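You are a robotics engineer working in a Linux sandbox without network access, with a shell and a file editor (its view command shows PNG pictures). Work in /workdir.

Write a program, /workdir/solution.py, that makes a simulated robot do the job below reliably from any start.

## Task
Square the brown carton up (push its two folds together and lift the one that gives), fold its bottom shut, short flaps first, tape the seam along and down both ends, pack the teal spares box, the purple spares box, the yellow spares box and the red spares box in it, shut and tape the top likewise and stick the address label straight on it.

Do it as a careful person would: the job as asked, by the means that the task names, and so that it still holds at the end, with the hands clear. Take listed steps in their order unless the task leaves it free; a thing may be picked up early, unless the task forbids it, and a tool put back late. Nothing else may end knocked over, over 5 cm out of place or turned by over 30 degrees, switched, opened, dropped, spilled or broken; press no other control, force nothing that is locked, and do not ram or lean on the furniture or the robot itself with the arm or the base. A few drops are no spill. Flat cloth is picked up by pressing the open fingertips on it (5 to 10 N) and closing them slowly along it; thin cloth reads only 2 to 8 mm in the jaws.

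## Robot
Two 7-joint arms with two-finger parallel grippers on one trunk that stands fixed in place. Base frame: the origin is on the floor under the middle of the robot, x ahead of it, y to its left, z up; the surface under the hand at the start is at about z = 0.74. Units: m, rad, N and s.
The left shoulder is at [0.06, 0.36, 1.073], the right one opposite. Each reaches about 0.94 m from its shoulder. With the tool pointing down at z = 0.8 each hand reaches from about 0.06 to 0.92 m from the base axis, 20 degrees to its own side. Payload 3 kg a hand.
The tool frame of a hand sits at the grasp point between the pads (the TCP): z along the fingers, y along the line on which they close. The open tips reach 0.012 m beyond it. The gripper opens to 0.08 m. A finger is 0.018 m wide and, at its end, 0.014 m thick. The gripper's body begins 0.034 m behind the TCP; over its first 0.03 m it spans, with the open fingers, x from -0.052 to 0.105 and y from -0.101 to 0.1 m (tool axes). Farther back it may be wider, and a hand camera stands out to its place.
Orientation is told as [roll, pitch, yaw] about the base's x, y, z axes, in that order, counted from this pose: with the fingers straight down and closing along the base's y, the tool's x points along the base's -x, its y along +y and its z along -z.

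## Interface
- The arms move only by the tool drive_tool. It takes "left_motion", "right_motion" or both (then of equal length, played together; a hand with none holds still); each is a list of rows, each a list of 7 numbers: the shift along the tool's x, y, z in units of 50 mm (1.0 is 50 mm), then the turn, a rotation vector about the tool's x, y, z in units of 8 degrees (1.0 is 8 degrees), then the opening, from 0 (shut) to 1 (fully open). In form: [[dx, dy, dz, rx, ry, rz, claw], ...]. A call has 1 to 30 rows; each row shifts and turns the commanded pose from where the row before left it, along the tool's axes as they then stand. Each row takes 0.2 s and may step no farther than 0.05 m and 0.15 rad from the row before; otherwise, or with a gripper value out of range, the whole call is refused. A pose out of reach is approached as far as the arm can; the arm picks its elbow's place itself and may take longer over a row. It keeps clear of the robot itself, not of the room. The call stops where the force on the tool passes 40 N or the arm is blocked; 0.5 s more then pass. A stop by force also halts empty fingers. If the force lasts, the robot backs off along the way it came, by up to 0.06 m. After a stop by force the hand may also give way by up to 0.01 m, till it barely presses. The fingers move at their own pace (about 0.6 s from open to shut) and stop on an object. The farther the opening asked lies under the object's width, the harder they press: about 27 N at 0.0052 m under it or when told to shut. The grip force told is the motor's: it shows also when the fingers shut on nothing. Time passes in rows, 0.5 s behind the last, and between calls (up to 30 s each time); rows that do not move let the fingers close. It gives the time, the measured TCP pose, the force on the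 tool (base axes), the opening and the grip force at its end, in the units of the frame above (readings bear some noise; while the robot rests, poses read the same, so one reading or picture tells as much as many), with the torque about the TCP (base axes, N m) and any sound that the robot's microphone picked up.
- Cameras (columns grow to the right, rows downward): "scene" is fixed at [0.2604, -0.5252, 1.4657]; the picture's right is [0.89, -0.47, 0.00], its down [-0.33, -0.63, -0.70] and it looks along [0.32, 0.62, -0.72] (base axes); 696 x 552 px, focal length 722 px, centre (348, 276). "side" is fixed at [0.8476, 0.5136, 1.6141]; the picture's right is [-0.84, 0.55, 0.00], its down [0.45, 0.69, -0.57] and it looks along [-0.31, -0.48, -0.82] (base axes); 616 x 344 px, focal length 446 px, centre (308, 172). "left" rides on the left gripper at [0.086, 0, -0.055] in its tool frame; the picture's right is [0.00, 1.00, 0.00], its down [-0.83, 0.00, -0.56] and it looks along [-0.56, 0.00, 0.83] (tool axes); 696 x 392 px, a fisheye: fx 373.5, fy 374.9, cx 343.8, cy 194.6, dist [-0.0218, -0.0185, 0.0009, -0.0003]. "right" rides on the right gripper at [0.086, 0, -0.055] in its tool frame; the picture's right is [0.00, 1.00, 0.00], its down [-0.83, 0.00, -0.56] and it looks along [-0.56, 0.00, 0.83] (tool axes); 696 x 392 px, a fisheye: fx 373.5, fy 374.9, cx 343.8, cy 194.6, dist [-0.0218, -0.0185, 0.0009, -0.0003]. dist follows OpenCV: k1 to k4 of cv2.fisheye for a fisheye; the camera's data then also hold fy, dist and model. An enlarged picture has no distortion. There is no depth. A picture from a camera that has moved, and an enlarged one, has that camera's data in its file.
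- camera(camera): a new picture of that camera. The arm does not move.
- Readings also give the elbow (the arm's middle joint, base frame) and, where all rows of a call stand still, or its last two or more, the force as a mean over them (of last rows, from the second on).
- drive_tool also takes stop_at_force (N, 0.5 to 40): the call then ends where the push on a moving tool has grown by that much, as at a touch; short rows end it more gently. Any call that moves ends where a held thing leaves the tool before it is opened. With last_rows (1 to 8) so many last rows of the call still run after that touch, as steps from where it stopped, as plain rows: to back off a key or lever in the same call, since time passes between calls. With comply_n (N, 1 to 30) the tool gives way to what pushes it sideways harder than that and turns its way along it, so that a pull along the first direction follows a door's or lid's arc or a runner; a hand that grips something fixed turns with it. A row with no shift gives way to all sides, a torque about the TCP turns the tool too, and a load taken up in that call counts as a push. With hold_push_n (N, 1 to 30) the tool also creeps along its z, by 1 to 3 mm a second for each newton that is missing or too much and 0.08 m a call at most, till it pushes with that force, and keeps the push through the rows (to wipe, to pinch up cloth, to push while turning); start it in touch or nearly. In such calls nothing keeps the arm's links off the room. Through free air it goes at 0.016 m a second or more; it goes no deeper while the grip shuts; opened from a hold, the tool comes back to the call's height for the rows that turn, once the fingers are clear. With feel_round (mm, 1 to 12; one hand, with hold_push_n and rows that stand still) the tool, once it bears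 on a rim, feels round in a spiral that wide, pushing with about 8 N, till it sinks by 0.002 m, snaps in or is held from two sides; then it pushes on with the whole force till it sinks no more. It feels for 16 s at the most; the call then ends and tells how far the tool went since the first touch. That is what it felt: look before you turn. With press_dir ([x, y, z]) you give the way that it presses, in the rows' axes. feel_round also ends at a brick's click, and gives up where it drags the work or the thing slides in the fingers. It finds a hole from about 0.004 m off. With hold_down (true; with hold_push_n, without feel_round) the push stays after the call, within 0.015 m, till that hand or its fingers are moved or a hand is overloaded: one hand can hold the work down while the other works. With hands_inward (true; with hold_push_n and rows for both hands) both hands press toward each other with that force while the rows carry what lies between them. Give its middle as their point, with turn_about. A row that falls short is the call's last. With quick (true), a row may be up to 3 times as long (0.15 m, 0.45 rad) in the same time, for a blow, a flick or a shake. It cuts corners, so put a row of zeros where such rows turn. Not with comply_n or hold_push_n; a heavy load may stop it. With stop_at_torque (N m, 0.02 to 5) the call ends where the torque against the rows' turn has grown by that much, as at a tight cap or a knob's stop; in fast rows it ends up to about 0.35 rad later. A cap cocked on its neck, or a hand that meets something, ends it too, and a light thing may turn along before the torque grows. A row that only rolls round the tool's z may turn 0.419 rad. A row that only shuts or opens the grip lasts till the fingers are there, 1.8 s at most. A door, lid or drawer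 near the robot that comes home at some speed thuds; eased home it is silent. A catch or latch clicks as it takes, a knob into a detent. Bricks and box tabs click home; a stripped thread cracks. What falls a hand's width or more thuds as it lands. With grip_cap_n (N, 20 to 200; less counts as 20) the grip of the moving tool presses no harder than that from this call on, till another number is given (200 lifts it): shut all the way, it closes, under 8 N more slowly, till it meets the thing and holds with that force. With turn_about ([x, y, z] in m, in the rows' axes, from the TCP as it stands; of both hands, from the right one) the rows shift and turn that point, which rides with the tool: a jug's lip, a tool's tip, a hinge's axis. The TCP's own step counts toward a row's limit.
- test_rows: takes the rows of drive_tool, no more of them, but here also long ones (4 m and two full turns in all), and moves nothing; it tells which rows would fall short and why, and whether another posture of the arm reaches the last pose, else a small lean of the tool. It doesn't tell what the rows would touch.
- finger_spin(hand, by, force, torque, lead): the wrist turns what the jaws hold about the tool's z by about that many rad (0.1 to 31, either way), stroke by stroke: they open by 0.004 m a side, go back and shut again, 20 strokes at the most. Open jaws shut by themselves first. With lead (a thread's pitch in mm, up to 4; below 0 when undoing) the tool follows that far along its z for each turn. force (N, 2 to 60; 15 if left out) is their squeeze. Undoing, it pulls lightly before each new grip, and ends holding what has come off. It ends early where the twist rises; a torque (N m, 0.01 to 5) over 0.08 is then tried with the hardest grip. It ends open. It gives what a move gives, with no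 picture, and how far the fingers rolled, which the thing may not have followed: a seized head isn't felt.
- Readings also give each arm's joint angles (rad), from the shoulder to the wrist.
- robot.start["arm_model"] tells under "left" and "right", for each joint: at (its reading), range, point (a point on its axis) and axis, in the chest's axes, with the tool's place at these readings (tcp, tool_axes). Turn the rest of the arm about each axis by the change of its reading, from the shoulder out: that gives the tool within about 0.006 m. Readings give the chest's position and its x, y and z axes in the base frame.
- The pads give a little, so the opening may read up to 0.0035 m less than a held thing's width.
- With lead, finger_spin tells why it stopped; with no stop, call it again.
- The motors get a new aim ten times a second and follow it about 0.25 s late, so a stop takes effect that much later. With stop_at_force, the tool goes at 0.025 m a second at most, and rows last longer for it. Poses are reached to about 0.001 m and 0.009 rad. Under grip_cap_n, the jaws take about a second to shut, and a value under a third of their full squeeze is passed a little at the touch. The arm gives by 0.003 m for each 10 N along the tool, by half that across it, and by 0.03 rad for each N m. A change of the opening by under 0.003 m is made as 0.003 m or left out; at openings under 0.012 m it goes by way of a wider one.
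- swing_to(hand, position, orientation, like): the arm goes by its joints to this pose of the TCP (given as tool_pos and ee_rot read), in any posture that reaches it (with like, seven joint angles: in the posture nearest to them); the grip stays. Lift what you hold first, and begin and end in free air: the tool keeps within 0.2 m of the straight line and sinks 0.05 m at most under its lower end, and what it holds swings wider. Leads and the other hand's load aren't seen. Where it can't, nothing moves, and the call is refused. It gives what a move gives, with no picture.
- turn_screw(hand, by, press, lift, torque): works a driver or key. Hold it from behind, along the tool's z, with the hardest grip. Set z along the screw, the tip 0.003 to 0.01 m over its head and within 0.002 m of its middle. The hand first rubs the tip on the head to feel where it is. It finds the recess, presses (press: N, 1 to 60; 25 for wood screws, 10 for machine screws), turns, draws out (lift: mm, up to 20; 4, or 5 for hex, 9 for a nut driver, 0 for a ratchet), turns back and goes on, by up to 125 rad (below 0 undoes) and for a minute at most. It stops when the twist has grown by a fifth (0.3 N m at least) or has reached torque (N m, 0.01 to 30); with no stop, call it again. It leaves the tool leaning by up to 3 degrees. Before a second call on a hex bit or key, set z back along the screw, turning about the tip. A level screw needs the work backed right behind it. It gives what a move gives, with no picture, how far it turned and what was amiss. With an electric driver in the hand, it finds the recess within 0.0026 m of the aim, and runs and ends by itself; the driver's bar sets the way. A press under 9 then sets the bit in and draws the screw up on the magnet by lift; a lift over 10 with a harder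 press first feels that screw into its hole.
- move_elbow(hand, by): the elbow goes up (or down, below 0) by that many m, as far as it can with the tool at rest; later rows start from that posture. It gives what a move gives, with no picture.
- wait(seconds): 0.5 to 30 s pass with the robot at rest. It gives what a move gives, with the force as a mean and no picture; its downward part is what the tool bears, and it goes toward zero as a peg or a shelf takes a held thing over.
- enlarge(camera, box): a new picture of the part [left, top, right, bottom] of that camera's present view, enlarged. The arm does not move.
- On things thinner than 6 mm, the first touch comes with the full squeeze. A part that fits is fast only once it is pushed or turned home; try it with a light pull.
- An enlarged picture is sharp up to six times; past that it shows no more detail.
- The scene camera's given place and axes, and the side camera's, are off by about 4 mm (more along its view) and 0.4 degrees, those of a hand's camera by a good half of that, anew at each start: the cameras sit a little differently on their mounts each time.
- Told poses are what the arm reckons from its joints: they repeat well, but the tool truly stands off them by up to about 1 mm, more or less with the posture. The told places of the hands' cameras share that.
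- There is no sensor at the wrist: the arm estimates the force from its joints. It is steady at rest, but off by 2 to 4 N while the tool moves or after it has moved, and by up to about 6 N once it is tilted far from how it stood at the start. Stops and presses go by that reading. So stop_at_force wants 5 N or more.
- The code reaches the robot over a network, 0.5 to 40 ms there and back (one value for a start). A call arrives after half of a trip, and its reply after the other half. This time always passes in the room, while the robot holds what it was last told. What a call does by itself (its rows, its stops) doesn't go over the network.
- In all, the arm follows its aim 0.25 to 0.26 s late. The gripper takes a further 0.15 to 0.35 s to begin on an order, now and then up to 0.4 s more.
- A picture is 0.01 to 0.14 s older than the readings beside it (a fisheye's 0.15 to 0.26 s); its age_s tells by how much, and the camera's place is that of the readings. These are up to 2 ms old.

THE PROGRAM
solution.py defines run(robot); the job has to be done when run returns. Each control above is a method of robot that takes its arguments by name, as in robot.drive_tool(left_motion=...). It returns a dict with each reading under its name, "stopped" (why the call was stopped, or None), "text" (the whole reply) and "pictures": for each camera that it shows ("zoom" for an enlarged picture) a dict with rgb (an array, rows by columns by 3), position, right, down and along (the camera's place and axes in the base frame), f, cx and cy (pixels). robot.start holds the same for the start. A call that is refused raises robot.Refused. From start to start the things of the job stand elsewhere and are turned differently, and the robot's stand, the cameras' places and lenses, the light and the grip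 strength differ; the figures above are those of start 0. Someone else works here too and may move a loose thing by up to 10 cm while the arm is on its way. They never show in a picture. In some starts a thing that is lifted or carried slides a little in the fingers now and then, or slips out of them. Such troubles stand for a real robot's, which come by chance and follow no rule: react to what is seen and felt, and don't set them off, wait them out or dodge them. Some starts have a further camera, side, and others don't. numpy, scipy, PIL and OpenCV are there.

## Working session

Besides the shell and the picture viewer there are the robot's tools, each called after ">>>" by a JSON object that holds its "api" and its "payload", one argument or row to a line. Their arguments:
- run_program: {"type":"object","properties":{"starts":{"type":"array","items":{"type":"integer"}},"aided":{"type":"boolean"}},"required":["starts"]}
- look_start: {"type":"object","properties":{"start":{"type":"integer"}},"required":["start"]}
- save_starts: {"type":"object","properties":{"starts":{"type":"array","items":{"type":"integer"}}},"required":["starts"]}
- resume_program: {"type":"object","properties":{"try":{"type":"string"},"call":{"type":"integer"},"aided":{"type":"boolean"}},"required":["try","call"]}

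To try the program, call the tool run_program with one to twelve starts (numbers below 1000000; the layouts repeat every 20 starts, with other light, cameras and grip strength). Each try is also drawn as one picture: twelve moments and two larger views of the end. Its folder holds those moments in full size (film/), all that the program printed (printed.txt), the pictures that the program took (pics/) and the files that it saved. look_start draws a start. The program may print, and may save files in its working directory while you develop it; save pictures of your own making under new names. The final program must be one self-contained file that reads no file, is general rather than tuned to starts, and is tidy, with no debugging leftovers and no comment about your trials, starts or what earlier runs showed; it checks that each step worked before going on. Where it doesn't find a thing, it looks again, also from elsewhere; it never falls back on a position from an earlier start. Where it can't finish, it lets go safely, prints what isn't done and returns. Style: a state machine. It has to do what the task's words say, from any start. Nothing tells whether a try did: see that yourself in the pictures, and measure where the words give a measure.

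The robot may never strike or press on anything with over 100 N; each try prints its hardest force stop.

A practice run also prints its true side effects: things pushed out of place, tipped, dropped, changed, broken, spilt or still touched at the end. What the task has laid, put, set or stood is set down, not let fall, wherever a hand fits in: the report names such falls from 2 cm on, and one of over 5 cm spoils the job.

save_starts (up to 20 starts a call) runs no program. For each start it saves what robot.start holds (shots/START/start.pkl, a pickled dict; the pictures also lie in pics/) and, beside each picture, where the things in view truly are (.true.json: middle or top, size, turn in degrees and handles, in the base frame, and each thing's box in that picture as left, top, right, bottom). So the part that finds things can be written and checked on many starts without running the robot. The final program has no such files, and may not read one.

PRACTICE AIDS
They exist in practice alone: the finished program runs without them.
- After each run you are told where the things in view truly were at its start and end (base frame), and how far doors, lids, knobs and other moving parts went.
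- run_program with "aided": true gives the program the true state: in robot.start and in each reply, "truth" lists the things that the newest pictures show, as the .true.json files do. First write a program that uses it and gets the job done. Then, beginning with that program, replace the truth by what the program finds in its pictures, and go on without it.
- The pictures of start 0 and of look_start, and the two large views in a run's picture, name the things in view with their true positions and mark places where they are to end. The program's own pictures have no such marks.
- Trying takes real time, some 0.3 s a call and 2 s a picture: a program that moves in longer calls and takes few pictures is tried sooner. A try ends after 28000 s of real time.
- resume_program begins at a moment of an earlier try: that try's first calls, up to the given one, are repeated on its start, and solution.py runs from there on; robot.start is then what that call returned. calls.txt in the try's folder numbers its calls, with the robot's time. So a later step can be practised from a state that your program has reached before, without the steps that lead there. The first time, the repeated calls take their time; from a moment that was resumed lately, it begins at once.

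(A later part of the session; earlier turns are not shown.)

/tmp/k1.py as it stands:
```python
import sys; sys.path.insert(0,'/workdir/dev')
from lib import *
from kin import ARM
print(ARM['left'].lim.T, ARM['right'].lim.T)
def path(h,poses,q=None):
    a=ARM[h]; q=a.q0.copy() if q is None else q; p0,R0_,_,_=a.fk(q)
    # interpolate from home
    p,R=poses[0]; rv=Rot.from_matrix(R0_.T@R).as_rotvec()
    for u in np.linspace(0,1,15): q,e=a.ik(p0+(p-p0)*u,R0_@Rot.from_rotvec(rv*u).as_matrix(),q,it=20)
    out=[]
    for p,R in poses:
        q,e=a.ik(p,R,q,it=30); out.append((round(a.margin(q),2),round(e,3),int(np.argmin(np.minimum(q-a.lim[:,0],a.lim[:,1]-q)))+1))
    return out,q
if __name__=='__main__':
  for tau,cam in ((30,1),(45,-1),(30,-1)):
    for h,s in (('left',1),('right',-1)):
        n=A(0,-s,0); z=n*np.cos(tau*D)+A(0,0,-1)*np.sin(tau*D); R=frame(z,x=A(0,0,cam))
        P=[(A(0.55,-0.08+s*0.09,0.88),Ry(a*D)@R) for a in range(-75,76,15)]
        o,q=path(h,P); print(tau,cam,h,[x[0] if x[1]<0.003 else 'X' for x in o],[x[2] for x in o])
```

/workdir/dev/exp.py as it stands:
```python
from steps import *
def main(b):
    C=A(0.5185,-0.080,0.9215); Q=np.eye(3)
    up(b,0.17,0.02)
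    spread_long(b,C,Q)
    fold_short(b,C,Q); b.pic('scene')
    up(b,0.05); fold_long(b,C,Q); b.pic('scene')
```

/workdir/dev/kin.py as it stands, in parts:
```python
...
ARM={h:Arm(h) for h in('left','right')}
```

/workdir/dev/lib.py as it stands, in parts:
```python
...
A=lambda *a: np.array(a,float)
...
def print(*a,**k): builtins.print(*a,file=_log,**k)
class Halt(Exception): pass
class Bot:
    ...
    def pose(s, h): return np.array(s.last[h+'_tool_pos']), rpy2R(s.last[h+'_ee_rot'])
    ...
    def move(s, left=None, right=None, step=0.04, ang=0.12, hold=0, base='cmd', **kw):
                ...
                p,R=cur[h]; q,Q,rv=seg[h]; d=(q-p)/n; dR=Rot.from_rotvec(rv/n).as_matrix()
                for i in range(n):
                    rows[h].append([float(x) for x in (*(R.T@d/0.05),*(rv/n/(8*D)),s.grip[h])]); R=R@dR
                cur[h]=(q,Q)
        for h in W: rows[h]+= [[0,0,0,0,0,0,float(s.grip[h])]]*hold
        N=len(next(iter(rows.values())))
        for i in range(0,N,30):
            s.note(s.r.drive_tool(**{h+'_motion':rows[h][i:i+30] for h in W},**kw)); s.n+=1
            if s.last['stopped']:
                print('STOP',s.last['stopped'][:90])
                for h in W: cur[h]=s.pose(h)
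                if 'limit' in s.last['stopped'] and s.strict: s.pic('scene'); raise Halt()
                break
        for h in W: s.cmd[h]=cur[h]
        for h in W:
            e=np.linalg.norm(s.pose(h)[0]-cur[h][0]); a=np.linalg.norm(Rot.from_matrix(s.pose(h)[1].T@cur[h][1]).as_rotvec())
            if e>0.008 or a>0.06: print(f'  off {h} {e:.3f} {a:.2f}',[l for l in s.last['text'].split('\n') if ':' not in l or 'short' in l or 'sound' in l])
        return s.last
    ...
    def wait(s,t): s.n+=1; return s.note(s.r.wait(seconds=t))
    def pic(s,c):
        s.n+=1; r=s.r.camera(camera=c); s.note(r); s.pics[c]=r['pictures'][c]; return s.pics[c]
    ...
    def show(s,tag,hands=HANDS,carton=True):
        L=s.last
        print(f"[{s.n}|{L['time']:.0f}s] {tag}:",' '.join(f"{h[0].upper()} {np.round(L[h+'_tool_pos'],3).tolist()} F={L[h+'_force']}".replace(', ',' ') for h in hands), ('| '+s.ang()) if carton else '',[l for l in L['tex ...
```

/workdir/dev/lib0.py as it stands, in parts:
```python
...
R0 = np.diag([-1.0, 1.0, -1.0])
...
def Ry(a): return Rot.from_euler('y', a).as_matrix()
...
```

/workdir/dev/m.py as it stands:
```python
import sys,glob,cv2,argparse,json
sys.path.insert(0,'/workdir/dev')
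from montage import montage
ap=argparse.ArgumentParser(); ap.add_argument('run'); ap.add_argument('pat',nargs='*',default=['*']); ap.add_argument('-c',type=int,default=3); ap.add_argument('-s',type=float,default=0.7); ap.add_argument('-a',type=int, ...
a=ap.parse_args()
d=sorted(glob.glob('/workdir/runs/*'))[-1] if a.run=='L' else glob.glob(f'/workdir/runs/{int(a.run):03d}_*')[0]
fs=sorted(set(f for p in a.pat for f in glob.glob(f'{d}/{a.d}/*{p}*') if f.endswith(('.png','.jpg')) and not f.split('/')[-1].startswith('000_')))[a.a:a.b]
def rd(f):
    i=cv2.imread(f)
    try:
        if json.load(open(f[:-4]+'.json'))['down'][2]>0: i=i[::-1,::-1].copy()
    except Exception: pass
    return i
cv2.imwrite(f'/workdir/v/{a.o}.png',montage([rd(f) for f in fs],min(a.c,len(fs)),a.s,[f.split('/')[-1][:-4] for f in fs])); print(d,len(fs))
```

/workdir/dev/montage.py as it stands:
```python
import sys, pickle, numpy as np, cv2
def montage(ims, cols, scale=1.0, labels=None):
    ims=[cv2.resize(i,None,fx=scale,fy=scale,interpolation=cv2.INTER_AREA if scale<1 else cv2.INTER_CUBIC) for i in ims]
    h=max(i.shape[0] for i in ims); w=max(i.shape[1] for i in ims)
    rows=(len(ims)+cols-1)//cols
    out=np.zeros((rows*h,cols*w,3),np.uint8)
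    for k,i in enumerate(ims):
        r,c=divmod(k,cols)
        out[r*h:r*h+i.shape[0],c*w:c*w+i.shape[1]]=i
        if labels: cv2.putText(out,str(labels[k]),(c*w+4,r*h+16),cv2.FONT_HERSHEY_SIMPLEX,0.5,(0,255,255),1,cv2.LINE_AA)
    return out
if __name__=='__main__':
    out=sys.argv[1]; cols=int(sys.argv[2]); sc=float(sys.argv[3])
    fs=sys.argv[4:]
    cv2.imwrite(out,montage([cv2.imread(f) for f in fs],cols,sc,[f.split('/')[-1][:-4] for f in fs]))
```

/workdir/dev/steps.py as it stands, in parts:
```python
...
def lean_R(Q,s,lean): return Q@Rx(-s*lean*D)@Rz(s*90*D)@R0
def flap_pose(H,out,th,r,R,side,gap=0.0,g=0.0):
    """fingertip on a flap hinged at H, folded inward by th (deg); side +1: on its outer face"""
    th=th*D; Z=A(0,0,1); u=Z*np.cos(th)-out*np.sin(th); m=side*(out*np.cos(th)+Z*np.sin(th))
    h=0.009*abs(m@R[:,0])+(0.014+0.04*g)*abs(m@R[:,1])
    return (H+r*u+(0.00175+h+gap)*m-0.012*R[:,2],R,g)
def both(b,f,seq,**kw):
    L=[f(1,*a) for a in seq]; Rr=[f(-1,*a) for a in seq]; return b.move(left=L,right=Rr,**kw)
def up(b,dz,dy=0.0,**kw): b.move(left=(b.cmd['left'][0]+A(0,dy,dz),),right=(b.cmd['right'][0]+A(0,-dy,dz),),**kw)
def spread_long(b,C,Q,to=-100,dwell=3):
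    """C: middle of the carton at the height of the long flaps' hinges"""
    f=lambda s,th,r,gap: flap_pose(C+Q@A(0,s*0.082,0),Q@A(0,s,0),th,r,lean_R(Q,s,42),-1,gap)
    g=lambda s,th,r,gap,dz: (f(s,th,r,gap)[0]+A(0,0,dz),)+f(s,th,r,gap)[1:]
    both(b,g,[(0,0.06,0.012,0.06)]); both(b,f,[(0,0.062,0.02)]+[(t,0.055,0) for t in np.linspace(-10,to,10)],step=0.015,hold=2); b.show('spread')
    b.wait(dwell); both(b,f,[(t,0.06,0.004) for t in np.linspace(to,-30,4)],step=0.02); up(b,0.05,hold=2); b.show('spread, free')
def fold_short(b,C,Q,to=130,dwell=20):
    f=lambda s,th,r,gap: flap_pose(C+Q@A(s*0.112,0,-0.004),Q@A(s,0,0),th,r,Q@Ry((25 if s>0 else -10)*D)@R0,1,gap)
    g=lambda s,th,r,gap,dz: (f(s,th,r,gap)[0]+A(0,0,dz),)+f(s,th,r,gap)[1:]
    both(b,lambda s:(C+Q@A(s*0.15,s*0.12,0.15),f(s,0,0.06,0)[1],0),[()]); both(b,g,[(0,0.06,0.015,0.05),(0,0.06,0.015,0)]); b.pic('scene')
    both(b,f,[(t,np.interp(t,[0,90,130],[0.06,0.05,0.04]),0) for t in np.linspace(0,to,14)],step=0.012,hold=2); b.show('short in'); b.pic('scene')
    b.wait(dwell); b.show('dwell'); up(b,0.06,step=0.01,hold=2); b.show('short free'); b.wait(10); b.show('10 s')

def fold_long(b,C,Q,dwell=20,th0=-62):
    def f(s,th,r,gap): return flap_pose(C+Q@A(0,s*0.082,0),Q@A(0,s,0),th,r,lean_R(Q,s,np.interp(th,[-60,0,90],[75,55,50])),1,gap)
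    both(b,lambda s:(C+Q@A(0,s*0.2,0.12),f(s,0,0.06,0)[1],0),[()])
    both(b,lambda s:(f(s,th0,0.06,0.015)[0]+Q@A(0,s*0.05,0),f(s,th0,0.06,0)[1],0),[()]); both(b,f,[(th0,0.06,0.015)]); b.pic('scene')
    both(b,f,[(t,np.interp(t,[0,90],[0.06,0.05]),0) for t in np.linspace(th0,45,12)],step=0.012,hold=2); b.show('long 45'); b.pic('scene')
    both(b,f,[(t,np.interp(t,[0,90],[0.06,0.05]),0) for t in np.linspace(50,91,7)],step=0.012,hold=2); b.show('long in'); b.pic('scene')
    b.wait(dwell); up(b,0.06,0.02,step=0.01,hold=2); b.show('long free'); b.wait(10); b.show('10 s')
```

View /workdir/start0/pics/000_scene.png

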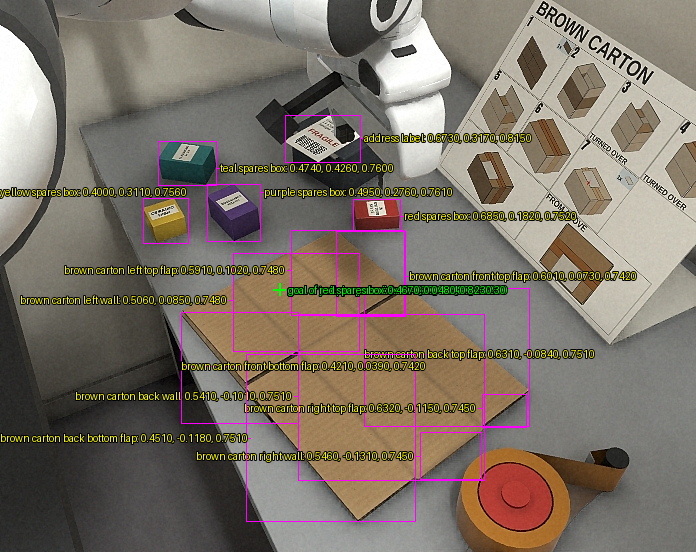

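```bash
cd /workdir; python3 - <<'E'
import re
s=open('dev/lib.py').read()
s=s.replace("""            if s.last['stopped']:
                print(""","""            if 'out of reach' in s.last['text']:
                print('REACH',[l for l in s.last['text'].split('\\n') if 'out of reach' in l])
                for h in W: cur[h]=s.pose(h)
                if s.strict: s.pic('scene'); raise Halt()
                break
            if s.last['stopped']:
                print(""")
open('dev/lib.py','w').write(s)
E
cp /tmp/k1.py dev/k1.py; sed -i 's/^print(ARM.*$//' dev/k1.py
cat > /tmp/k2.py <<'E'
import sys; sys.path.insert(0,'/workdir/dev')
from k1 import *
for h in ('left','right'):
    a=ARM[h]; print(h,a.P,a.t)
for h in ('left','right'):
  for lean in (-25,-10,0,10,25):
    o,q=path(h,[(A(x,-0.08,z),Ry(lean*D)@R0) for x,z in ((0.55,1.05),(0.66,1.03),(0.66,0.97),(0.60,0.89))]); 
    o2,q=path(h,[(A(x,-0.08,z),Ry(lean*D)@R0) for x,z in ((0.45,1.05),(0.38,1.03),(0.38,0.97),(0.44,0.89))]); 
    print(h,lean,o,o2)
E
python3 /tmp/k2.py
```

```text
left [[ 0.06    0.3599  1.0731]
 [ 0.06    0.3599  1.0731]
 [-0.0318  0.3679  1.3754]
 [ 0.0457  0.353   1.3993]
 [ 0.3836  0.2968  1.2072]
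 [ 0.3836  0.2968  1.2072]
 [ 0.4706  0.2832  1.1002]] [0.4707 0.2833 1.0002]
right [[ 0.06   -0.3601  1.0731]
 [ 0.06   -0.3601  1.0731]
 [ 0.1003 -0.3515  1.3864]
 [ 0.1788 -0.3287  1.3757]
 [ 0.5239 -0.227   1.218 ]
 [ 0.5239 -0.227   1.218 ]
 [ 0.6082 -0.2019  1.111 ]] [ 0.6082 -0.2019  1.011 ]
left -25 [(np.float64(0.91), np.float64(0.0), 7), (np.float64(1.05), np.float64(0.0), 7), (np.float64(1.01), np.float64(0.0), 7), (np.float64(0.83), np.float64(0.0), 7)] [(np.float64(0.78), np.float64(0.0), 7), (np.float64(0.71), np.float64(0.0), 7), (np.float64(0.49), np.float64(0.0), 7), (np.float64(0.34), np.float64(0.0), 7)]
left -10 [(np.float64(1.16), np.float64(0.0), 7), (np.float64(1.13), np.float64(0.0), 2), (np.float64(1.08), np.float64(0.0), 2), (np.float64(1.12), np.float64(0.0), 2)] [(np.float64(0.99), np.float64(0.0), 4), (np.float64(0.82), np.float64(0.0), 4), (np.float64(0.76), np.float64(0.0), 4), (np.float64(0.83), np.float64(0.0), 7)]
left 0 [(np.float64(1.26), np.float64(0.0), 7), (np.float64(1.03), np.float64(0.0), 2), (np.float64(0.99), np.float64(0.0), 2), (np.float64(1.06), np.float64(0.0), 2)] [(np.float64(1.09), np.float64(0.0), 4), (np.float64(0.9), np.float64(0.0), 4), (np.float64(0.83), np.float64(0.0), 4), (np.float64(0.94), np.float64(0.0), 4)]
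left 10 [(np.float64(1.27), np.float64(0.0), 2), (np.float64(0.72), np.float64(0.0), 4), (np.float64(0.85), np.float64(0.0), 2), (np.float64(0.98), np.float64(0.0), 2)] [(np.float64(1.2), np.float64(0.0), 4), (np.float64(0.99), np.float64(0.0), 4), (np.float64(0.92), np.float64(0.0), 4), (np.float64(1.03), np.float64(0.0), 4)]
left 25 [(np.float64(1.09), np.float64(0.0), 2), (np.float64(0.5), np.float64(0.035), 4), (np.float64(0.5), np.float64(0.024), 4), (np.float64(0.79), np.float64(0.0), 2)] [(np.float64(1.33), np.float64(0.0), 7), (np.float64(1.13), np.float64(0.0), 4), (np.float64(1.07), np.float64(0.0), 4), (np.float64(1.2), np.float64(0.0), 4)]
right -25 [(np.float64(0.71), np.float64(0.0), 4), (np.float64(1.03), np.float64(0.0), 4), (np.float64(1.0), np.float64(0.0), 4), (np.float64(0.81), np.float64(0.0), 6)] [(np.float64(0.45), np.float64(0.0), 4), (np.float64(0.28), np.float64(0.0), 4), (np.float64(0.23), np.float64(0.0), 4), (np.float64(0.31), np.float64(0.0), 7)]
right -10 [(np.float64(0.87), np.float64(0.0), 4), (np.float64(1.22), np.float64(0.0), 4), (np.float64(1.16), np.float64(0.0), 4), (np.float64(0.92), np.float64(0.0), 4)] [(np.float64(0.6), np.float64(0.0), 4), (np.float64(0.42), np.float64(0.0), 4), (np.float64(0.35), np.float64(0.0), 4), (np.float64(0.46), np.float64(0.0), 4)]
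right 0 [(np.float64(1.0), np.float64(0.0), 4), (np.float64(1.34), np.float64(0.0), 2), (np.float64(1.28), np.float64(0.0), 2), (np.float64(1.04), np.float64(0.0), 4)] [(np.float64(0.71), np.float64(0.0), 4), (np.float64(0.51), np.float64(0.0), 4), (np.float64(0.44), np.float64(0.0), 4), (np.float64(0.54), np.float64(0.0), 4)]
right 10 [(np.float64(1.14), np.float64(0.0), 4), (np.float64(1.24), np.float64(0.0), 2), (np.float64(1.19), np.float64(0.0), 2), (np.float64(1.18), np.float64(0.0), 4)] [(np.float64(0.83), np.float64(0.0), 4), (np.float64(0.61), np.float64(0.0), 4), (np.float64(0.54), np.float64(0.0), 4), (np.float64(0.65), np.float64(0.0), 4)]
right 25 [(np.float64(1.37), np.float64(0.0), 4), (np.float64(0.98), np.float64(0.0), 4), (np.float64(0.99), np.float64(0.0), 2), (np.float64(1.1), np.float64(0.0), 2)] [(np.float64(1.0), np.float64(0.0), 4), (np.float64(0.77), np.float64(0.0), 4), (np.float64(0.7), np.float64(0.0), 4), (np.float64(0.83), np.float64(0.0), 4)]
```

```bash
cd /workdir; python3 - <<'E'
s=open('dev/steps.py').read()
s=s.replace("Q@Ry((25 if s>0 else -10)*D)@R0","Q@Ry((6 if s>0 else -18)*D)@R0").replace("C+Q@A(s*0.15,s*0.12,0.15)","C+Q@A(s*0.14,s*0.10,0.12)")
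open('dev/steps.py','w').write(s)
E
```

```text
(no output)
```

>>> {"api": "resume_program", "payload": {
  "try": "029_start19",
  "call": 35,
  "aided": true
}}

```text
start 19: the program ran to its end; ended at 180 s after 22 calls; force stops 1, the hardest at 55 N; side effects: spares is still touched; spares back is still touched; spares back bottom is still touched; spares front bottom is still touched; picture: runs/032_start19/film.png
truly, at the start (base frame, m): brown carton middle [0.573, -0.035, 0.742], turned -90.0 degrees; teal spares box middle [0.604, 0.352, 0.76], turned 169.0 degrees; brown carton inside top [0.528, -0.035, 0.823], turned -90.0 degrees; purple spares box middle [0.569, 0.201, 0.761], turned 141.0 degrees; yellow spares box middle [0.436, 0.169, 0.756], turned 78.0 degrees; red spares box middle [0.763, 0.076, 0.752], turned 166.0 degrees; address label middle [0.73, 0.215, 0.815], turned -90.0 degrees; brown carton back wall middle [0.573, -0.195, 0.751], turned to 178.0 degrees (shut 90.0, open 0.0); brown carton back top flap middle [0.664, -0.195, 0.751], turned to 0.0 degrees (shut 90.0, open 0.0); brown carton back bottom flap middle [0.482, -0.195, 0.751], turned to 0.0 degrees (shut 90.0, open 0.0); brown carton front top flap middle [0.664, -0.035, 0.742], turned to 0.0 degrees (shut 90.0, open 0.0); brown carton left wall middle [0.573, -0.005, 0.748], turned to 2.0 degrees (shut 90.0, open 0.0); brown carton left top flap middle [0.66, -0.005, 0.748], turned to 0.0 degrees (shut 90.0, open 0.0); red tape gun middle [0.604, -0.441, 0.769], turned 10.0 degrees; brown carton front bottom flap middle [0.482, -0.035, 0.742], turned to 0.0 degrees (shut 90.0, open 0.0); brown carton left bottom flap middle [0.486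, -0.005, 0.748], turned to 0.0 degrees (shut 90.0, open 0.0)
truly, at the end (base frame, m): brown carton middle [0.572, 0.001, 0.934], turned 180.0 degrees; teal spares box middle [0.604, 0.352, 0.76], turned 169.0 degrees; brown carton inside top [0.573, -0.081, 0.979], turned 180.0 degrees; purple spares box middle [0.569, 0.201, 0.761], turned 141.0 degrees; yellow spares box middle [0.436, 0.169, 0.756], turned 78.0 degrees; red spares box middle [0.763, 0.076, 0.752], turned 166.0 degrees; address label middle [0.73, 0.215, 0.815], turned -90.0 degrees; brown carton back bottom flap middle [0.546, -0.187, 1.016], turned to -42.3 degrees (shut 90.0, open 0.0); brown carton front bottom flap middle [0.575, 0.029, 1.013], turned to -44.1 degrees (shut 90.0, open 0.0); brown carton back wall middle [0.543, -0.16, 0.935], turned to 100.3 degrees (shut 90.0, open 0.0); brown carton right bottom flap middle [0.486, -0.086, 0.995], turned to 74.4 degrees (shut 90.0, open 0.0); brown carton right wall middle [0.445, -0.079, 0.939], turned to 79.7 degrees (shut 90.0, open 0.0); brown carton left bottom flap middle [0.633, -0.073, 0.989], turned to 74.7 degrees (shut 90.0, open 0.0); brown carton back top flap middle [0.539, -0.16, 0.844], turned to 0.7 degrees (shut 90.0, open 0.0); brown carton front top flap middle [0.568, 0.0, 0.842], turned to 0.3 degrees (shut 90.0, open 0.0); brown carton left wall middle [0.669, -0.081, 0.93], turned to 79.7 degrees (shut 90.0, open 0.0)
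truly, parts that move: brown carton back wall turns from 90 (shut) to 0 (open) degrees: 178 at the start, 90.6 to 178 on the way, 100.3 at the end; brown carton back top flap turns from 90 (shut) to 0 (open) degrees: 0 at the start, 0 to 0.7 on the way, 0.7 at the end; brown carton back bottom flap turns from 90 (shut) to 0 (open) degrees: 0 at the start, -99.1 to 0 on the way, -42.3 at the end; brown carton front top flap turns from 90 (shut) to 0 (open) degrees: 0 at the start, 0 to 0.6 on the way, 0.3 at the end; brown carton left wall turns from 90 (shut) to 0 (open) degrees: 2 at the start, 2 to 89.4 on the way, 79.7 at the end; brown carton left top flap turns from 90 (shut) to 0 (open) degrees: 0 at the start, 0 to 0 on the way, 0 at the end; brown carton front bottom flap turns from 90 (shut) to 0 (open) degrees: 0 at the start, -100.3 to 0 on the way, -44.1 at the end; brown carton left bottom flap turns from 90 (shut) to 0 (open) degrees: 0 at the start, 0 to 127.4 on the way, 74.7 at the end
```

```bash
cd /workdir; dev/L; python3 dev/m.py L scene -c 3 -s 0.7
```

```text
== /workdir/runs/032_start19
[3|120s] spread: L [0.519 0.064 0.929] F=[-1.1 -4.2 6.7] R [0.519 -0.225 0.929] F=[1.3 3.3 4.6] | rw=89 lw=89 bw=91 lb=0 rb=0.3 fb=-100.1 bb=-99.1 lt? rt? ft=0.4 bt=0.2 C=[0.519, 0.004, 0.871] yaw -180.0 tilt 90 
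[6|127s] spread, free: L [0.52 0.028 1.04] F=[-1.1 -0.8 0.5] R [0.518 -0.187 1.04] F=[2.1 0.9 -0.3] | rw=89 lw=89 bw=91 lb=0 rb=0.3 fb=-56.9 bb=-56.3 lt? rt? ft=0.6 bt=0.3 C=[0.519, 0.004, 0.871] yaw -180.0 tilt 90 
[10|137s] short in: L [0.593 -0.081 0.911] F=[-5.4 -0.3 4.0] R [0.44 -0.08 0.913] F=[5.1 -1.1 3.5] | rw=89.1 lw=89.1 bw=90.9 lb=127.2 rb=127.7 fb=-56.9 bb=-56.2 lt=0 rt=0.8 ft? bt? C=[0.52, 0.004, 0.871] yaw -180.0 tilt 90 
[12|158s] dwell: L [0.593 -0.081 0.911] F=[-5.0 -0.4 3.8] R [0.44 -0.08 0.913] F=[4.8 -1.1 2.7] | rw? lw=89.1 bw=90.9 lb=127.4 rb=128.3 fb=-56.8 bb=-56.2 lt=0 rt=0.8 ft? bt=0.6 C=[0.52, 0.004, 0.871] yaw -180.0 tilt 90 
[13|160s] short free: L [0.596 -0.08 0.97] F=[-1.2 0.1 -0.2] R [0.438 -0.08 0.971] F=[0.9 0.2 1.7] | rw? lw=88.7 bw=91.3 lb=77 rb=77.5 fb=-56.7 bb=-56.1 lt=0 rt=0.8 ft? bt=0.7 C=[0.523, 0.004, 0.871] yaw -180.0 tilt 90 
[14|170s] 10 s: L [0.596 -0.08 0.97] F=[-1.0 0.1 -0.3] R [0.438 -0.081 0.971] F=[1.0 0.2 1.7] | rw? lw=88.7 bw=91.3 lb=77 rb=77.5 fb=-56.7 bb=-56.1 lt=0 rt=0.8 ft? bt=0.7 C=[0.523, 0.004, 0.871] yaw -180.0 tilt 90 
STOP stopped in row 12 (left hand): the force on the tool passed its limit at 55 N (the reading
HALT
/workdir/runs/032_start19 6
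```

View /workdir/v/m.png

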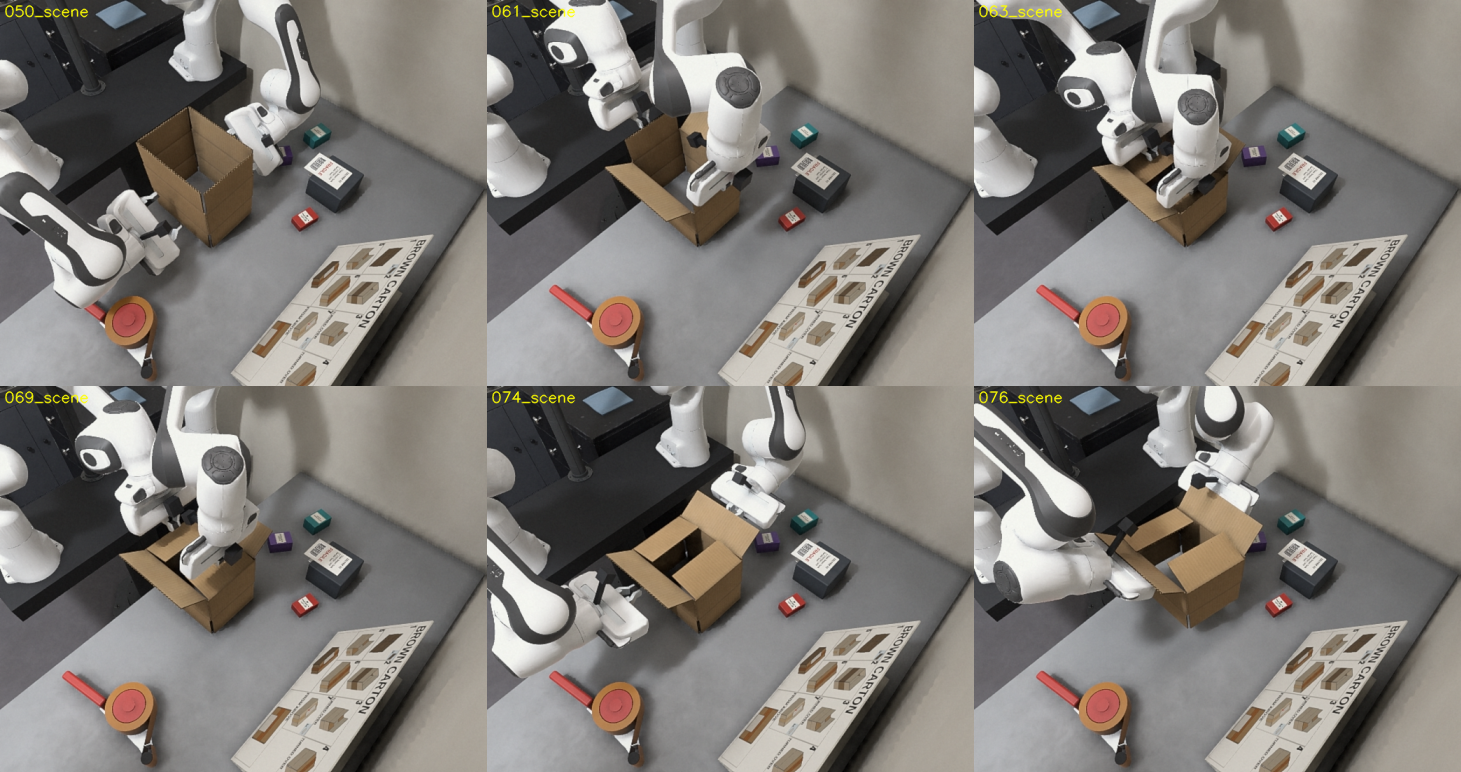

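```bash
cd /workdir; python3 - <<'E'
s=open('dev/steps.py').read()
i=s.index('def fold_long')
s=s[:i]+'''def fold_long(b,C,Q,dwell=20,th0=-35,to=92):
    def f(s,th,r,gap): return flap_pose(C+Q@A(0,s*0.082,0),Q@A(0,s,0),th,r,lean_R(Q,s,np.interp(th,[-40,0,90],[65,55,48])),1,gap)
    both(b,lambda s:(C+Q@A(0,s*0.17,0.13),f(s,0,0.06,0)[1],0),[()])
    both(b,lambda s:(f(s,th0,0.06,0.005)[0]+Q@A(0,s*0.04,0.01),f(s,th0,0.06,0)[1],0),[()]); both(b,f,[(th0,0.065,0.005)]); b.pic('scene')
    rr=lambda t: np.interp(t,[th0,0,90],[0.065,0.055,0.05])
    both(b,f,[(t,rr(t),0) for t in np.linspace(th0,45,12)],step=0.012,hold=2); b.show('long 45'); b.pic('scene')
    both(b,f,[(t,rr(t),0) for t in np.linspace(50,to,7)],step=0.012,hold=2); b.show('long in'); b.pic('scene')
    b.wait(dwell); b.show('dwell'); up(b,0.06,0.03,step=0.01,hold=2); b.show('long free'); b.wait(10); b.show('10 s')
'''
s=s.replace("for t in np.linspace(to,-30,4)","for t in np.linspace(to,-10,4)")
open('dev/steps.py','w').write(s)
s=open('dev/exp.py').read()
s=s.replace("spread_long(b,C,Q)","spread_long(b,C,Q,-72)")
open('dev/exp.py','w').write(s)
E
```

```text
(no output)
```

>>> {"api": "resume_program", "payload": {
  "try": "029_start19",
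  "call": 35,
  "aided": true
}}

```text
start 19: the program ran to its end; ended at 216 s after 28 calls; force stops 0; side effects: spares is still touched; spares front bottom is still touched; spares back bottom is still touched; picture: runs/033_start19/film.png
truly, at the start (base frame, m): brown carton middle [0.573, -0.035, 0.742], turned -90.0 degrees; teal spares box middle [0.604, 0.352, 0.76], turned 169.0 degrees; brown carton inside top [0.528, -0.035, 0.823], turned -90.0 degrees; purple spares box middle [0.569, 0.201, 0.761], turned 141.0 degrees; yellow spares box middle [0.436, 0.169, 0.756], turned 78.0 degrees; red spares box middle [0.763, 0.076, 0.752], turned 166.0 degrees; address label middle [0.73, 0.215, 0.815], turned -90.0 degrees; brown carton back wall middle [0.573, -0.195, 0.751], turned to 178.0 degrees (shut 90.0, open 0.0); brown carton back top flap middle [0.664, -0.195, 0.751], turned to 0.0 degrees (shut 90.0, open 0.0); brown carton back bottom flap middle [0.482, -0.195, 0.751], turned to 0.0 degrees (shut 90.0, open 0.0); brown carton front top flap middle [0.664, -0.035, 0.742], turned to 0.0 degrees (shut 90.0, open 0.0); brown carton left wall middle [0.573, -0.005, 0.748], turned to 2.0 degrees (shut 90.0, open 0.0); brown carton left top flap middle [0.66, -0.005, 0.748], turned to 0.0 degrees (shut 90.0, open 0.0); red tape gun middle [0.604, -0.441, 0.769], turned 10.0 degrees; brown carton front bottom flap middle [0.482, -0.035, 0.742], turned to 0.0 degrees (shut 90.0, open 0.0); brown carton left bottom flap middle [0.486, -0.005, 0.748], turned to 0.0 degrees (shut 90.0, open 0.0)
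truly, at the end (base frame, m): brown carton middle [0.627, -0.04, 0.934], turned 173.0 degrees; teal spares box middle [0.604, 0.352, 0.76], turned 169.0 degrees; brown carton inside top [0.621, -0.12, 0.98], turned 173.0 degrees; purple spares box middle [0.569, 0.201, 0.761], turned 141.0 degrees; yellow spares box middle [0.436, 0.169, 0.756], turned 78.0 degrees; red spares box middle [0.763, 0.076, 0.752], turned 166.0 degrees; address label middle [0.73, 0.215, 0.815], turned -90.0 degrees; brown carton back bottom flap middle [0.493, -0.144, 1.032], turned to -32.7 degrees (shut 90.0, open 0.0); brown carton back wall middle [0.489, -0.124, 0.947], turned to 142.6 degrees (shut 90.0, open 0.0); brown carton right bottom flap middle [0.466, -0.084, 1.029], turned to 32.8 degrees (shut 90.0, open 0.0); brown carton right wall middle [0.448, -0.066, 0.949], turned to 37.4 degrees (shut 90.0, open 0.0); brown carton front bottom flap middle [0.637, -0.016, 1.018], turned to -33.8 degrees (shut 90.0, open 0.0); brown carton back top flap middle [0.481, -0.124, 0.856], turned to 0.5 degrees (shut 90.0, open 0.0); brown carton left bottom flap middle [0.663, -0.077, 1.012], turned to 33.4 degrees (shut 90.0, open 0.0); brown carton right top flap middle [0.441, -0.067, 0.862], turned to 0.4 degrees (shut 90.0, open 0.0); brown carton left wall middle [0.668, -0.097, 0.931], turned to 37.4 degrees (shut 90.0, open 0.0)
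truly, parts that move: brown carton back wall turns from 90 (shut) to 0 (open) degrees: 178 at the start, 90.6 to 178 on the way, 142.6 at the end; brown carton back top flap turns from 90 (shut) to 0 (open) degrees: 0 at the start, 0 to 0.6 on the way, 0.5 at the end; brown carton back bottom flap turns from 90 (shut) to 0 (open) degrees: 0 at the start, -71.2 to 0 on the way, -32.7 at the end; brown carton front top flap turns from 90 (shut) to 0 (open) degrees: 0 at the start, 0 to 0.6 on the way, 0.4 at the end; brown carton left wall turns from 90 (shut) to 0 (open) degrees: 2 at the start, 2 to 89.4 on the way, 37.4 at the end; brown carton left top flap turns from 90 (shut) to 0 (open) degrees: 0 at the start, 0 to 0 on the way, 0 at the end; brown carton front bottom flap turns from 90 (shut) to 0 (open) degrees: 0 at the start, -71 to 0 on the way, -33.8 at the end; brown carton left bottom flap turns from 90 (shut) to 0 (open) degrees: 0 at the start, 0 to 127.4 on the way, 33.4 at the end
```

```bash
cd /workdir; dev/L; python3 dev/m.py L scene -c 3 -s 0.7 -a 2
```

```text
== /workdir/runs/033_start19
[3|120s] spread: L [0.519 0.059 0.959] F=[-0.6 -4.3 6.9] R [0.519 -0.219 0.958] F=[1.9 2.6 5.3] | rw=89.1 lw=89.1 bw=90.9 lb=0 rb=0.3 fb=-70.7 bb=-71 lt? rt? ft=0.6 bt=0.3 C=[0.519, 0.002, 0.871] yaw -180.0 tilt 90 
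[6|127s] spread, free: L [0.519 0.008 1.042] F=[-0.8 -0.6 0.6] R [0.518 -0.167 1.042] F=[2.6 1.0 0.3] | rw=89.1 lw=89.1 bw=90.9 lb=0 rb=0.3 fb=-39 bb=-39.1 lt? rt? ft=0.6 bt=0.3 C=[0.519, 0.002, 0.871] yaw -180.0 tilt 90 
[10|137s] short in: L [0.594 -0.082 0.911] F=[-4.0 -0.7 5.1] R [0.44 -0.08 0.913] F=[5.1 -0.8 3.7] | rw=89.2 lw=89.2 bw=90.8 lb=127 rb=128.9 fb=-38.9 bb=-39.1 lt=0 rt=0.8 ft? bt? C=[0.521, 0.002, 0.871] yaw -180.0 tilt 90 
[12|158s] dwell: L [0.594 -0.082 0.911] F=[-3.7 -0.7 4.6] R [0.44 -0.08 0.912] F=[4.8 -0.8 2.9] | rw? lw=89.2 bw=90.8 lb=127.4 rb=129.5 fb=-38.9 bb=-39.1 lt=0 rt=0.8 ft? bt=0.6 C=[0.521, 0.002, 0.871] yaw -180.0 tilt 90 
[13|160s] short free: L [0.596 -0.08 0.969] F=[-1.0 0.2 0.0] R [0.439 -0.081 0.97] F=[1.0 0.7 1.0] | rw? lw=88.7 bw=91.3 lb=77 rb=78.3 fb=-38.8 bb=-39 lt=0 rt=0.8 ft=0.4 bt? C=[0.523, 0.002, 0.871] yaw -180.0 tilt 90 
[14|170s] 10 s: L [0.596 -0.08 0.969] F=[-1.0 0.2 0.0] R [0.439 -0.081 0.97] F=[1.0 0.7 1.0] | rw? lw=88.7 bw=91.3 lb=77 rb=78.3 fb=-38.8 bb=-39 lt=0 rt=0.8 ft=0.4 bt? C=[0.523, 0.002, 0.871] yaw -180.0 tilt 90 
[21|180s] long 45: L [0.519 -0.023 0.968] F=[0.0 0.6 1.6] R [0.518 -0.137 0.969] F=[0.4 -1.9 -0.5] | rw=28.4 lw=28.4 bw=151.5 lb=29.7 rb=28 fb=-34.6 bb=-34.2 lt? rt=0.8 ft? bt=0.5 C=[0.625, -0.041, 0.901] yaw 180.0 tilt 89 
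[23|183s] long in: L [0.519 -0.039 0.936] F=[0.4 -0.2 1.2] R [0.518 -0.121 0.936] F=[0.4 -1.1 -0.4] | rw=16.5 lw=16.5 bw=163.5 lb=22.4 rb=19.7 fb=-34.2 bb=-33 lt? rt=0.4 ft? bt=0.5 C=[0.63, -0.055, 0.878] yaw -180.0 tilt 90 
[25|203s] dwell: L [0.519 -0.038 0.936] F=[0.4 -0.2 1.3] R [0.518 -0.121 0.936] F=[0.4 -1.0 -0.5] | rw=16.5 lw=16.5 bw=163.4 lb=22.1 rb=19.5 fb=-34.2 bb=-33 lt? rt? ft=0.4 bt=0.5 C=[0.63, -0.055, 0.878] yaw -180.0 tilt 90 
[26|206s] long free: L [0.519 -0.009 0.995] F=[-0.9 -2.0 -0.2] R [0.518 -0.151 0.997] F=[3.3 0.3 -0.8] | rw=37.4 lw=37.4 bw=142.6 lb=33.4 rb=32.8 fb=-33.8 bb=-32.7 lt? rt? ft=0.4 bt=0.5 C=[0.627, -0.04, 0.934] yaw 173.0 tilt 89 
[27|216s] 10 s: L [0.519 -0.009 0.995] F=[-0.9 -2.0 -0.3] R [0.518 -0.151 0.997] F=[3.3 0.5 -0.9] | rw=37.4 lw=37.4 bw=142.6 lb=33.4 rb=32.8 fb=-33.8 bb=-32.7 lt? rt? ft=0.4 bt=0.5 C=[0.627, -0.04, 0.934] yaw 173.0 tilt 89 
/workdir/runs/033_start19 6
```

View /workdir/v/m.png

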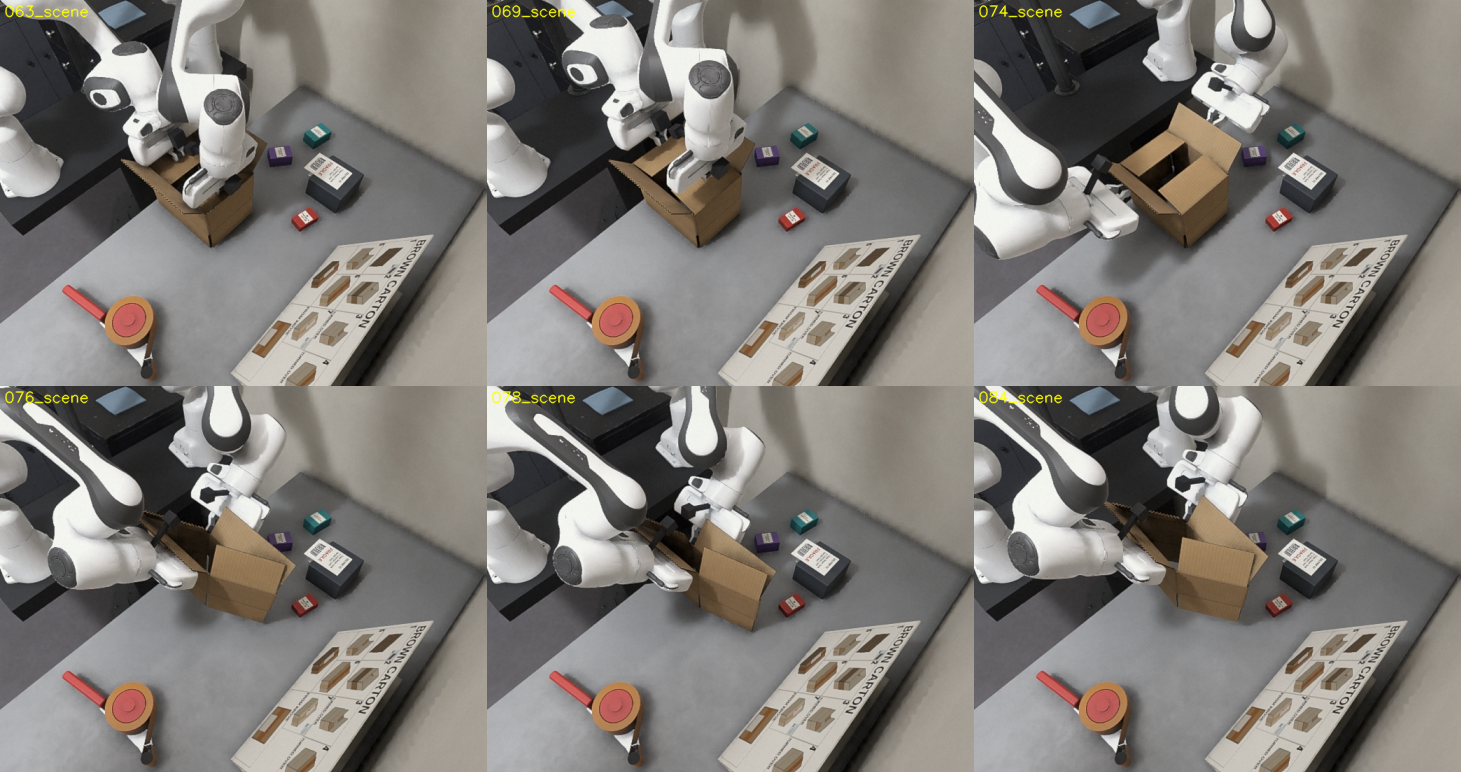

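```bash
cd /workdir; cat >> dev/steps.py <<'E'

def out_R(Q,s,lean,yaw=90): return Q@Rx(-s*lean*D)@Rz(-s*yaw*D)@R0
def spread2(b,C,Q,to=-30):
    f=lambda s,th,r,gap: flap_pose(C+Q@A(0,s*0.082,0),Q@A(0,s,0),th,r,out_R(Q,s,15),-1,gap,1.0)
    g=lambda s,th,r,gap,dz: (f(s,th,r,gap)[0]+A(0,0,dz),)+f(s,th,r,gap)[1:]
    both(b,g,[(0,0.06,0.01,0.05)]); both(b,f,[(0,0.062,0.012)]+[(t,0.06,0) for t in np.linspace(-10,to,3)],step=0.01,hold=3); b.show('spread')
    both(b,f,[(-5,0.062,0.004)],step=0.02); up(b,0.05,hold=2); b.show('spread, free')
def short2(b,C,Q,to=132,dwell=20):
    RR=lambda s: Q@Ry((4 if s>0 else -10)*D)@Rz((-123 if s>0 else 57)*D)@R0
    f=lambda s,th,r,gap: flap_pose(C+Q@A(s*0.112,0,-0.004),Q@A(s,0,0),th,r,RR(s),1,gap)
    g=lambda s,th,r,gap,dz: (f(s,th,r,gap)[0]+A(0,0,dz),)+f(s,th,r,gap)[1:]
    both(b,lambda s:(C+Q@A(s*0.14,s*0.09,0.12),RR(s),0),[()]); both(b,g,[(0,0.06,0.012,0.05),(0,0.06,0.012,0)]); b.pic('scene')
    both(b,f,[(t,np.interp(t,[0,90,130],[0.06,0.05,0.04]),0) for t in np.linspace(0,to,14)],step=0.012,hold=2); b.show('short in'); b.pic('scene')
    b.wait(dwell); up(b,0.04,step=0.01); both(b,lambda s:(C+Q@A(s*0.1,0,0.11),),[()]);b.show('short free')
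def long2(b,C,Q,dwell=20,th0=-20,to=112):
    def f(s,th,r,gap): return flap_pose(C+Q@A(0,s*0.082,0),Q@A(0,s,0),th,r,out_R(Q,s,np.interp(th,[0,90],[35,28])),1,gap,1.0)
    both(b,lambda s:(C+Q@A(s*0.08,s*0.12,0.12),),[()])
    both(b,lambda s:(C+Q@A(0,s*0.14,0.11),f(s,th0,0.06,0)[1],1.0),[()])
    both(b,f,[(th0,0.065,0.012)]); b.pic('scene')
    rr=lambda t: np.interp(t,[th0,0,90],[0.065,0.058,0.05])
    both(b,f,[(t,rr(t),0) for t in np.linspace(th0,45,10)],step=0.012,hold=2); b.show('long 45'); b.pic('scene')
    both(b,f,[(t,rr(t),0) for t in np.linspace(50,90,7)],step=0.012,hold=2); b.show('long 90')
    both(b,f,[(t,rr(t),0) for t in np.linspace(95,to,4)],step=0.012,hold=2); b.show('long in'); b.pic('scene')
    b.wait(dwell); b.show('dwell'); up(b,0.08,0.01,step=0.01,hold=2); b.show('long free'); b.wait(10); b.show('10 s')
E
cat > dev/exp.py <<'E'
from steps import *
def main(b):
    C=A(0.5185,-0.080,0.9215); Q=np.eye(3)
    up(b,0.2,0.03)
    both(b,lambda s:(C+A(0,s*0.17,0.15),Rx(-s*15*D)@R0),[()])
    both(b,lambda s:(C+A(0,s*0.12,0.15),out_R(Q,s,15)),[()])
    spread2(b,C,Q)
    short2(b,C,Q)
    long2(b,C,Q); b.pic('scene')
E
```

```text
(no output)
```

>>> {"api": "resume_program", "payload": {
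  "try": "029_start19",
  "call": 35,
  "aided": true
}}

```text
start 19: the program ran to its end; ended at 204 s after 28 calls; force stops 0; side effects: none; picture: runs/034_start19/film.png
truly, at the start (base frame, m): brown carton middle [0.573, -0.035, 0.742], turned -90.0 degrees; teal spares box middle [0.604, 0.352, 0.76], turned 169.0 degrees; brown carton inside top [0.528, -0.035, 0.823], turned -90.0 degrees; purple spares box middle [0.569, 0.201, 0.761], turned 141.0 degrees; yellow spares box middle [0.436, 0.169, 0.756], turned 78.0 degrees; red spares box middle [0.763, 0.076, 0.752], turned 166.0 degrees; address label middle [0.73, 0.215, 0.815], turned -90.0 degrees; brown carton back wall middle [0.573, -0.195, 0.751], turned to 178.0 degrees (shut 90.0, open 0.0); brown carton back top flap middle [0.664, -0.195, 0.751], turned to 0.0 degrees (shut 90.0, open 0.0); brown carton back bottom flap middle [0.482, -0.195, 0.751], turned to 0.0 degrees (shut 90.0, open 0.0); brown carton front top flap middle [0.664, -0.035, 0.742], turned to 0.0 degrees (shut 90.0, open 0.0); brown carton left wall middle [0.573, -0.005, 0.748], turned to 2.0 degrees (shut 90.0, open 0.0); brown carton left top flap middle [0.66, -0.005, 0.748], turned to 0.0 degrees (shut 90.0, open 0.0); red tape gun middle [0.604, -0.441, 0.769], turned 10.0 degrees; brown carton front bottom flap middle [0.482, -0.035, 0.742], turned to 0.0 degrees (shut 90.0, open 0.0); brown carton left bottom flap middle [0.486, -0.005, 0.748], turned to 0.0 degrees (shut 90.0, open 0.0)
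truly, at the end (base frame, m): brown carton middle [0.52, 0.003, 0.871], turned 179.0 degrees; teal spares box middle [0.604, 0.352, 0.76], turned 169.0 degrees; brown carton inside top [0.519, -0.079, 0.916], turned 179.0 degrees; purple spares box middle [0.569, 0.201, 0.761], turned 141.0 degrees; yellow spares box middle [0.436, 0.169, 0.756], turned 78.0 degrees; red spares box middle [0.763, 0.076, 0.752], turned 166.0 degrees; address label middle [0.73, 0.215, 0.815], turned -90.0 degrees; brown carton front bottom flap middle [0.52, 0.011, 0.962], turned to -11.0 degrees (shut 90.0, open 0.0); brown carton back bottom flap middle [0.512, -0.168, 0.962], turned to -10.8 degrees (shut 90.0, open 0.0); brown carton left bottom flap middle [0.588, -0.078, 0.926], turned to 78.5 degrees (shut 90.0, open 0.0); brown carton right bottom flap middle [0.443, -0.08, 0.93], turned to 73.5 degrees (shut 90.0, open 0.0); brown carton back wall middle [0.512, -0.161, 0.871], turned to 92.5 degrees (shut 90.0, open 0.0); brown carton left wall middle [0.628, -0.08, 0.871], turned to 87.5 degrees (shut 90.0, open 0.0); brown carton right wall middle [0.404, -0.078, 0.871], turned to 87.5 degrees (shut 90.0, open 0.0); brown carton front top flap middle [0.52, 0.002, 0.78], turned to 0.7 degrees (shut 90.0, open 0.0); brown carton back top flap middle [0.512, -0.161, 0.78], turned to -0.1 degrees (shut 90.0, open 0.0)
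truly, parts that move: brown carton back wall turns from 90 (shut) to 0 (open) degrees: 178 at the start, 90.6 to 178 on the way, 92.5 at the end; brown carton back top flap turns from 90 (shut) to 0 (open) degrees: 0 at the start, -0.1 to 1.3 on the way, -0.1 at the end; brown carton back bottom flap turns from 90 (shut) to 0 (open) degrees: 0 at the start, -28 to 0 on the way, -10.8 at the end; brown carton front top flap turns from 90 (shut) to 0 (open) degrees: 0 at the start, 0 to 0.7 on the way, 0.7 at the end; brown carton left wall turns from 90 (shut) to 0 (open) degrees: 2 at the start, 2 to 89.4 on the way, 87.5 at the end; brown carton left top flap turns from 90 (shut) to 0 (open) degrees: 0 at the start, 0 to 0 on the way, 0 at the end; brown carton front bottom flap turns from 90 (shut) to 0 (open) degrees: 0 at the start, -28.2 to 0 on the way, -11 at the end; brown carton left bottom flap turns from 90 (shut) to 0 (open) degrees: 0 at the start, 0 to 129.9 on the way, 78.5 at the end
```

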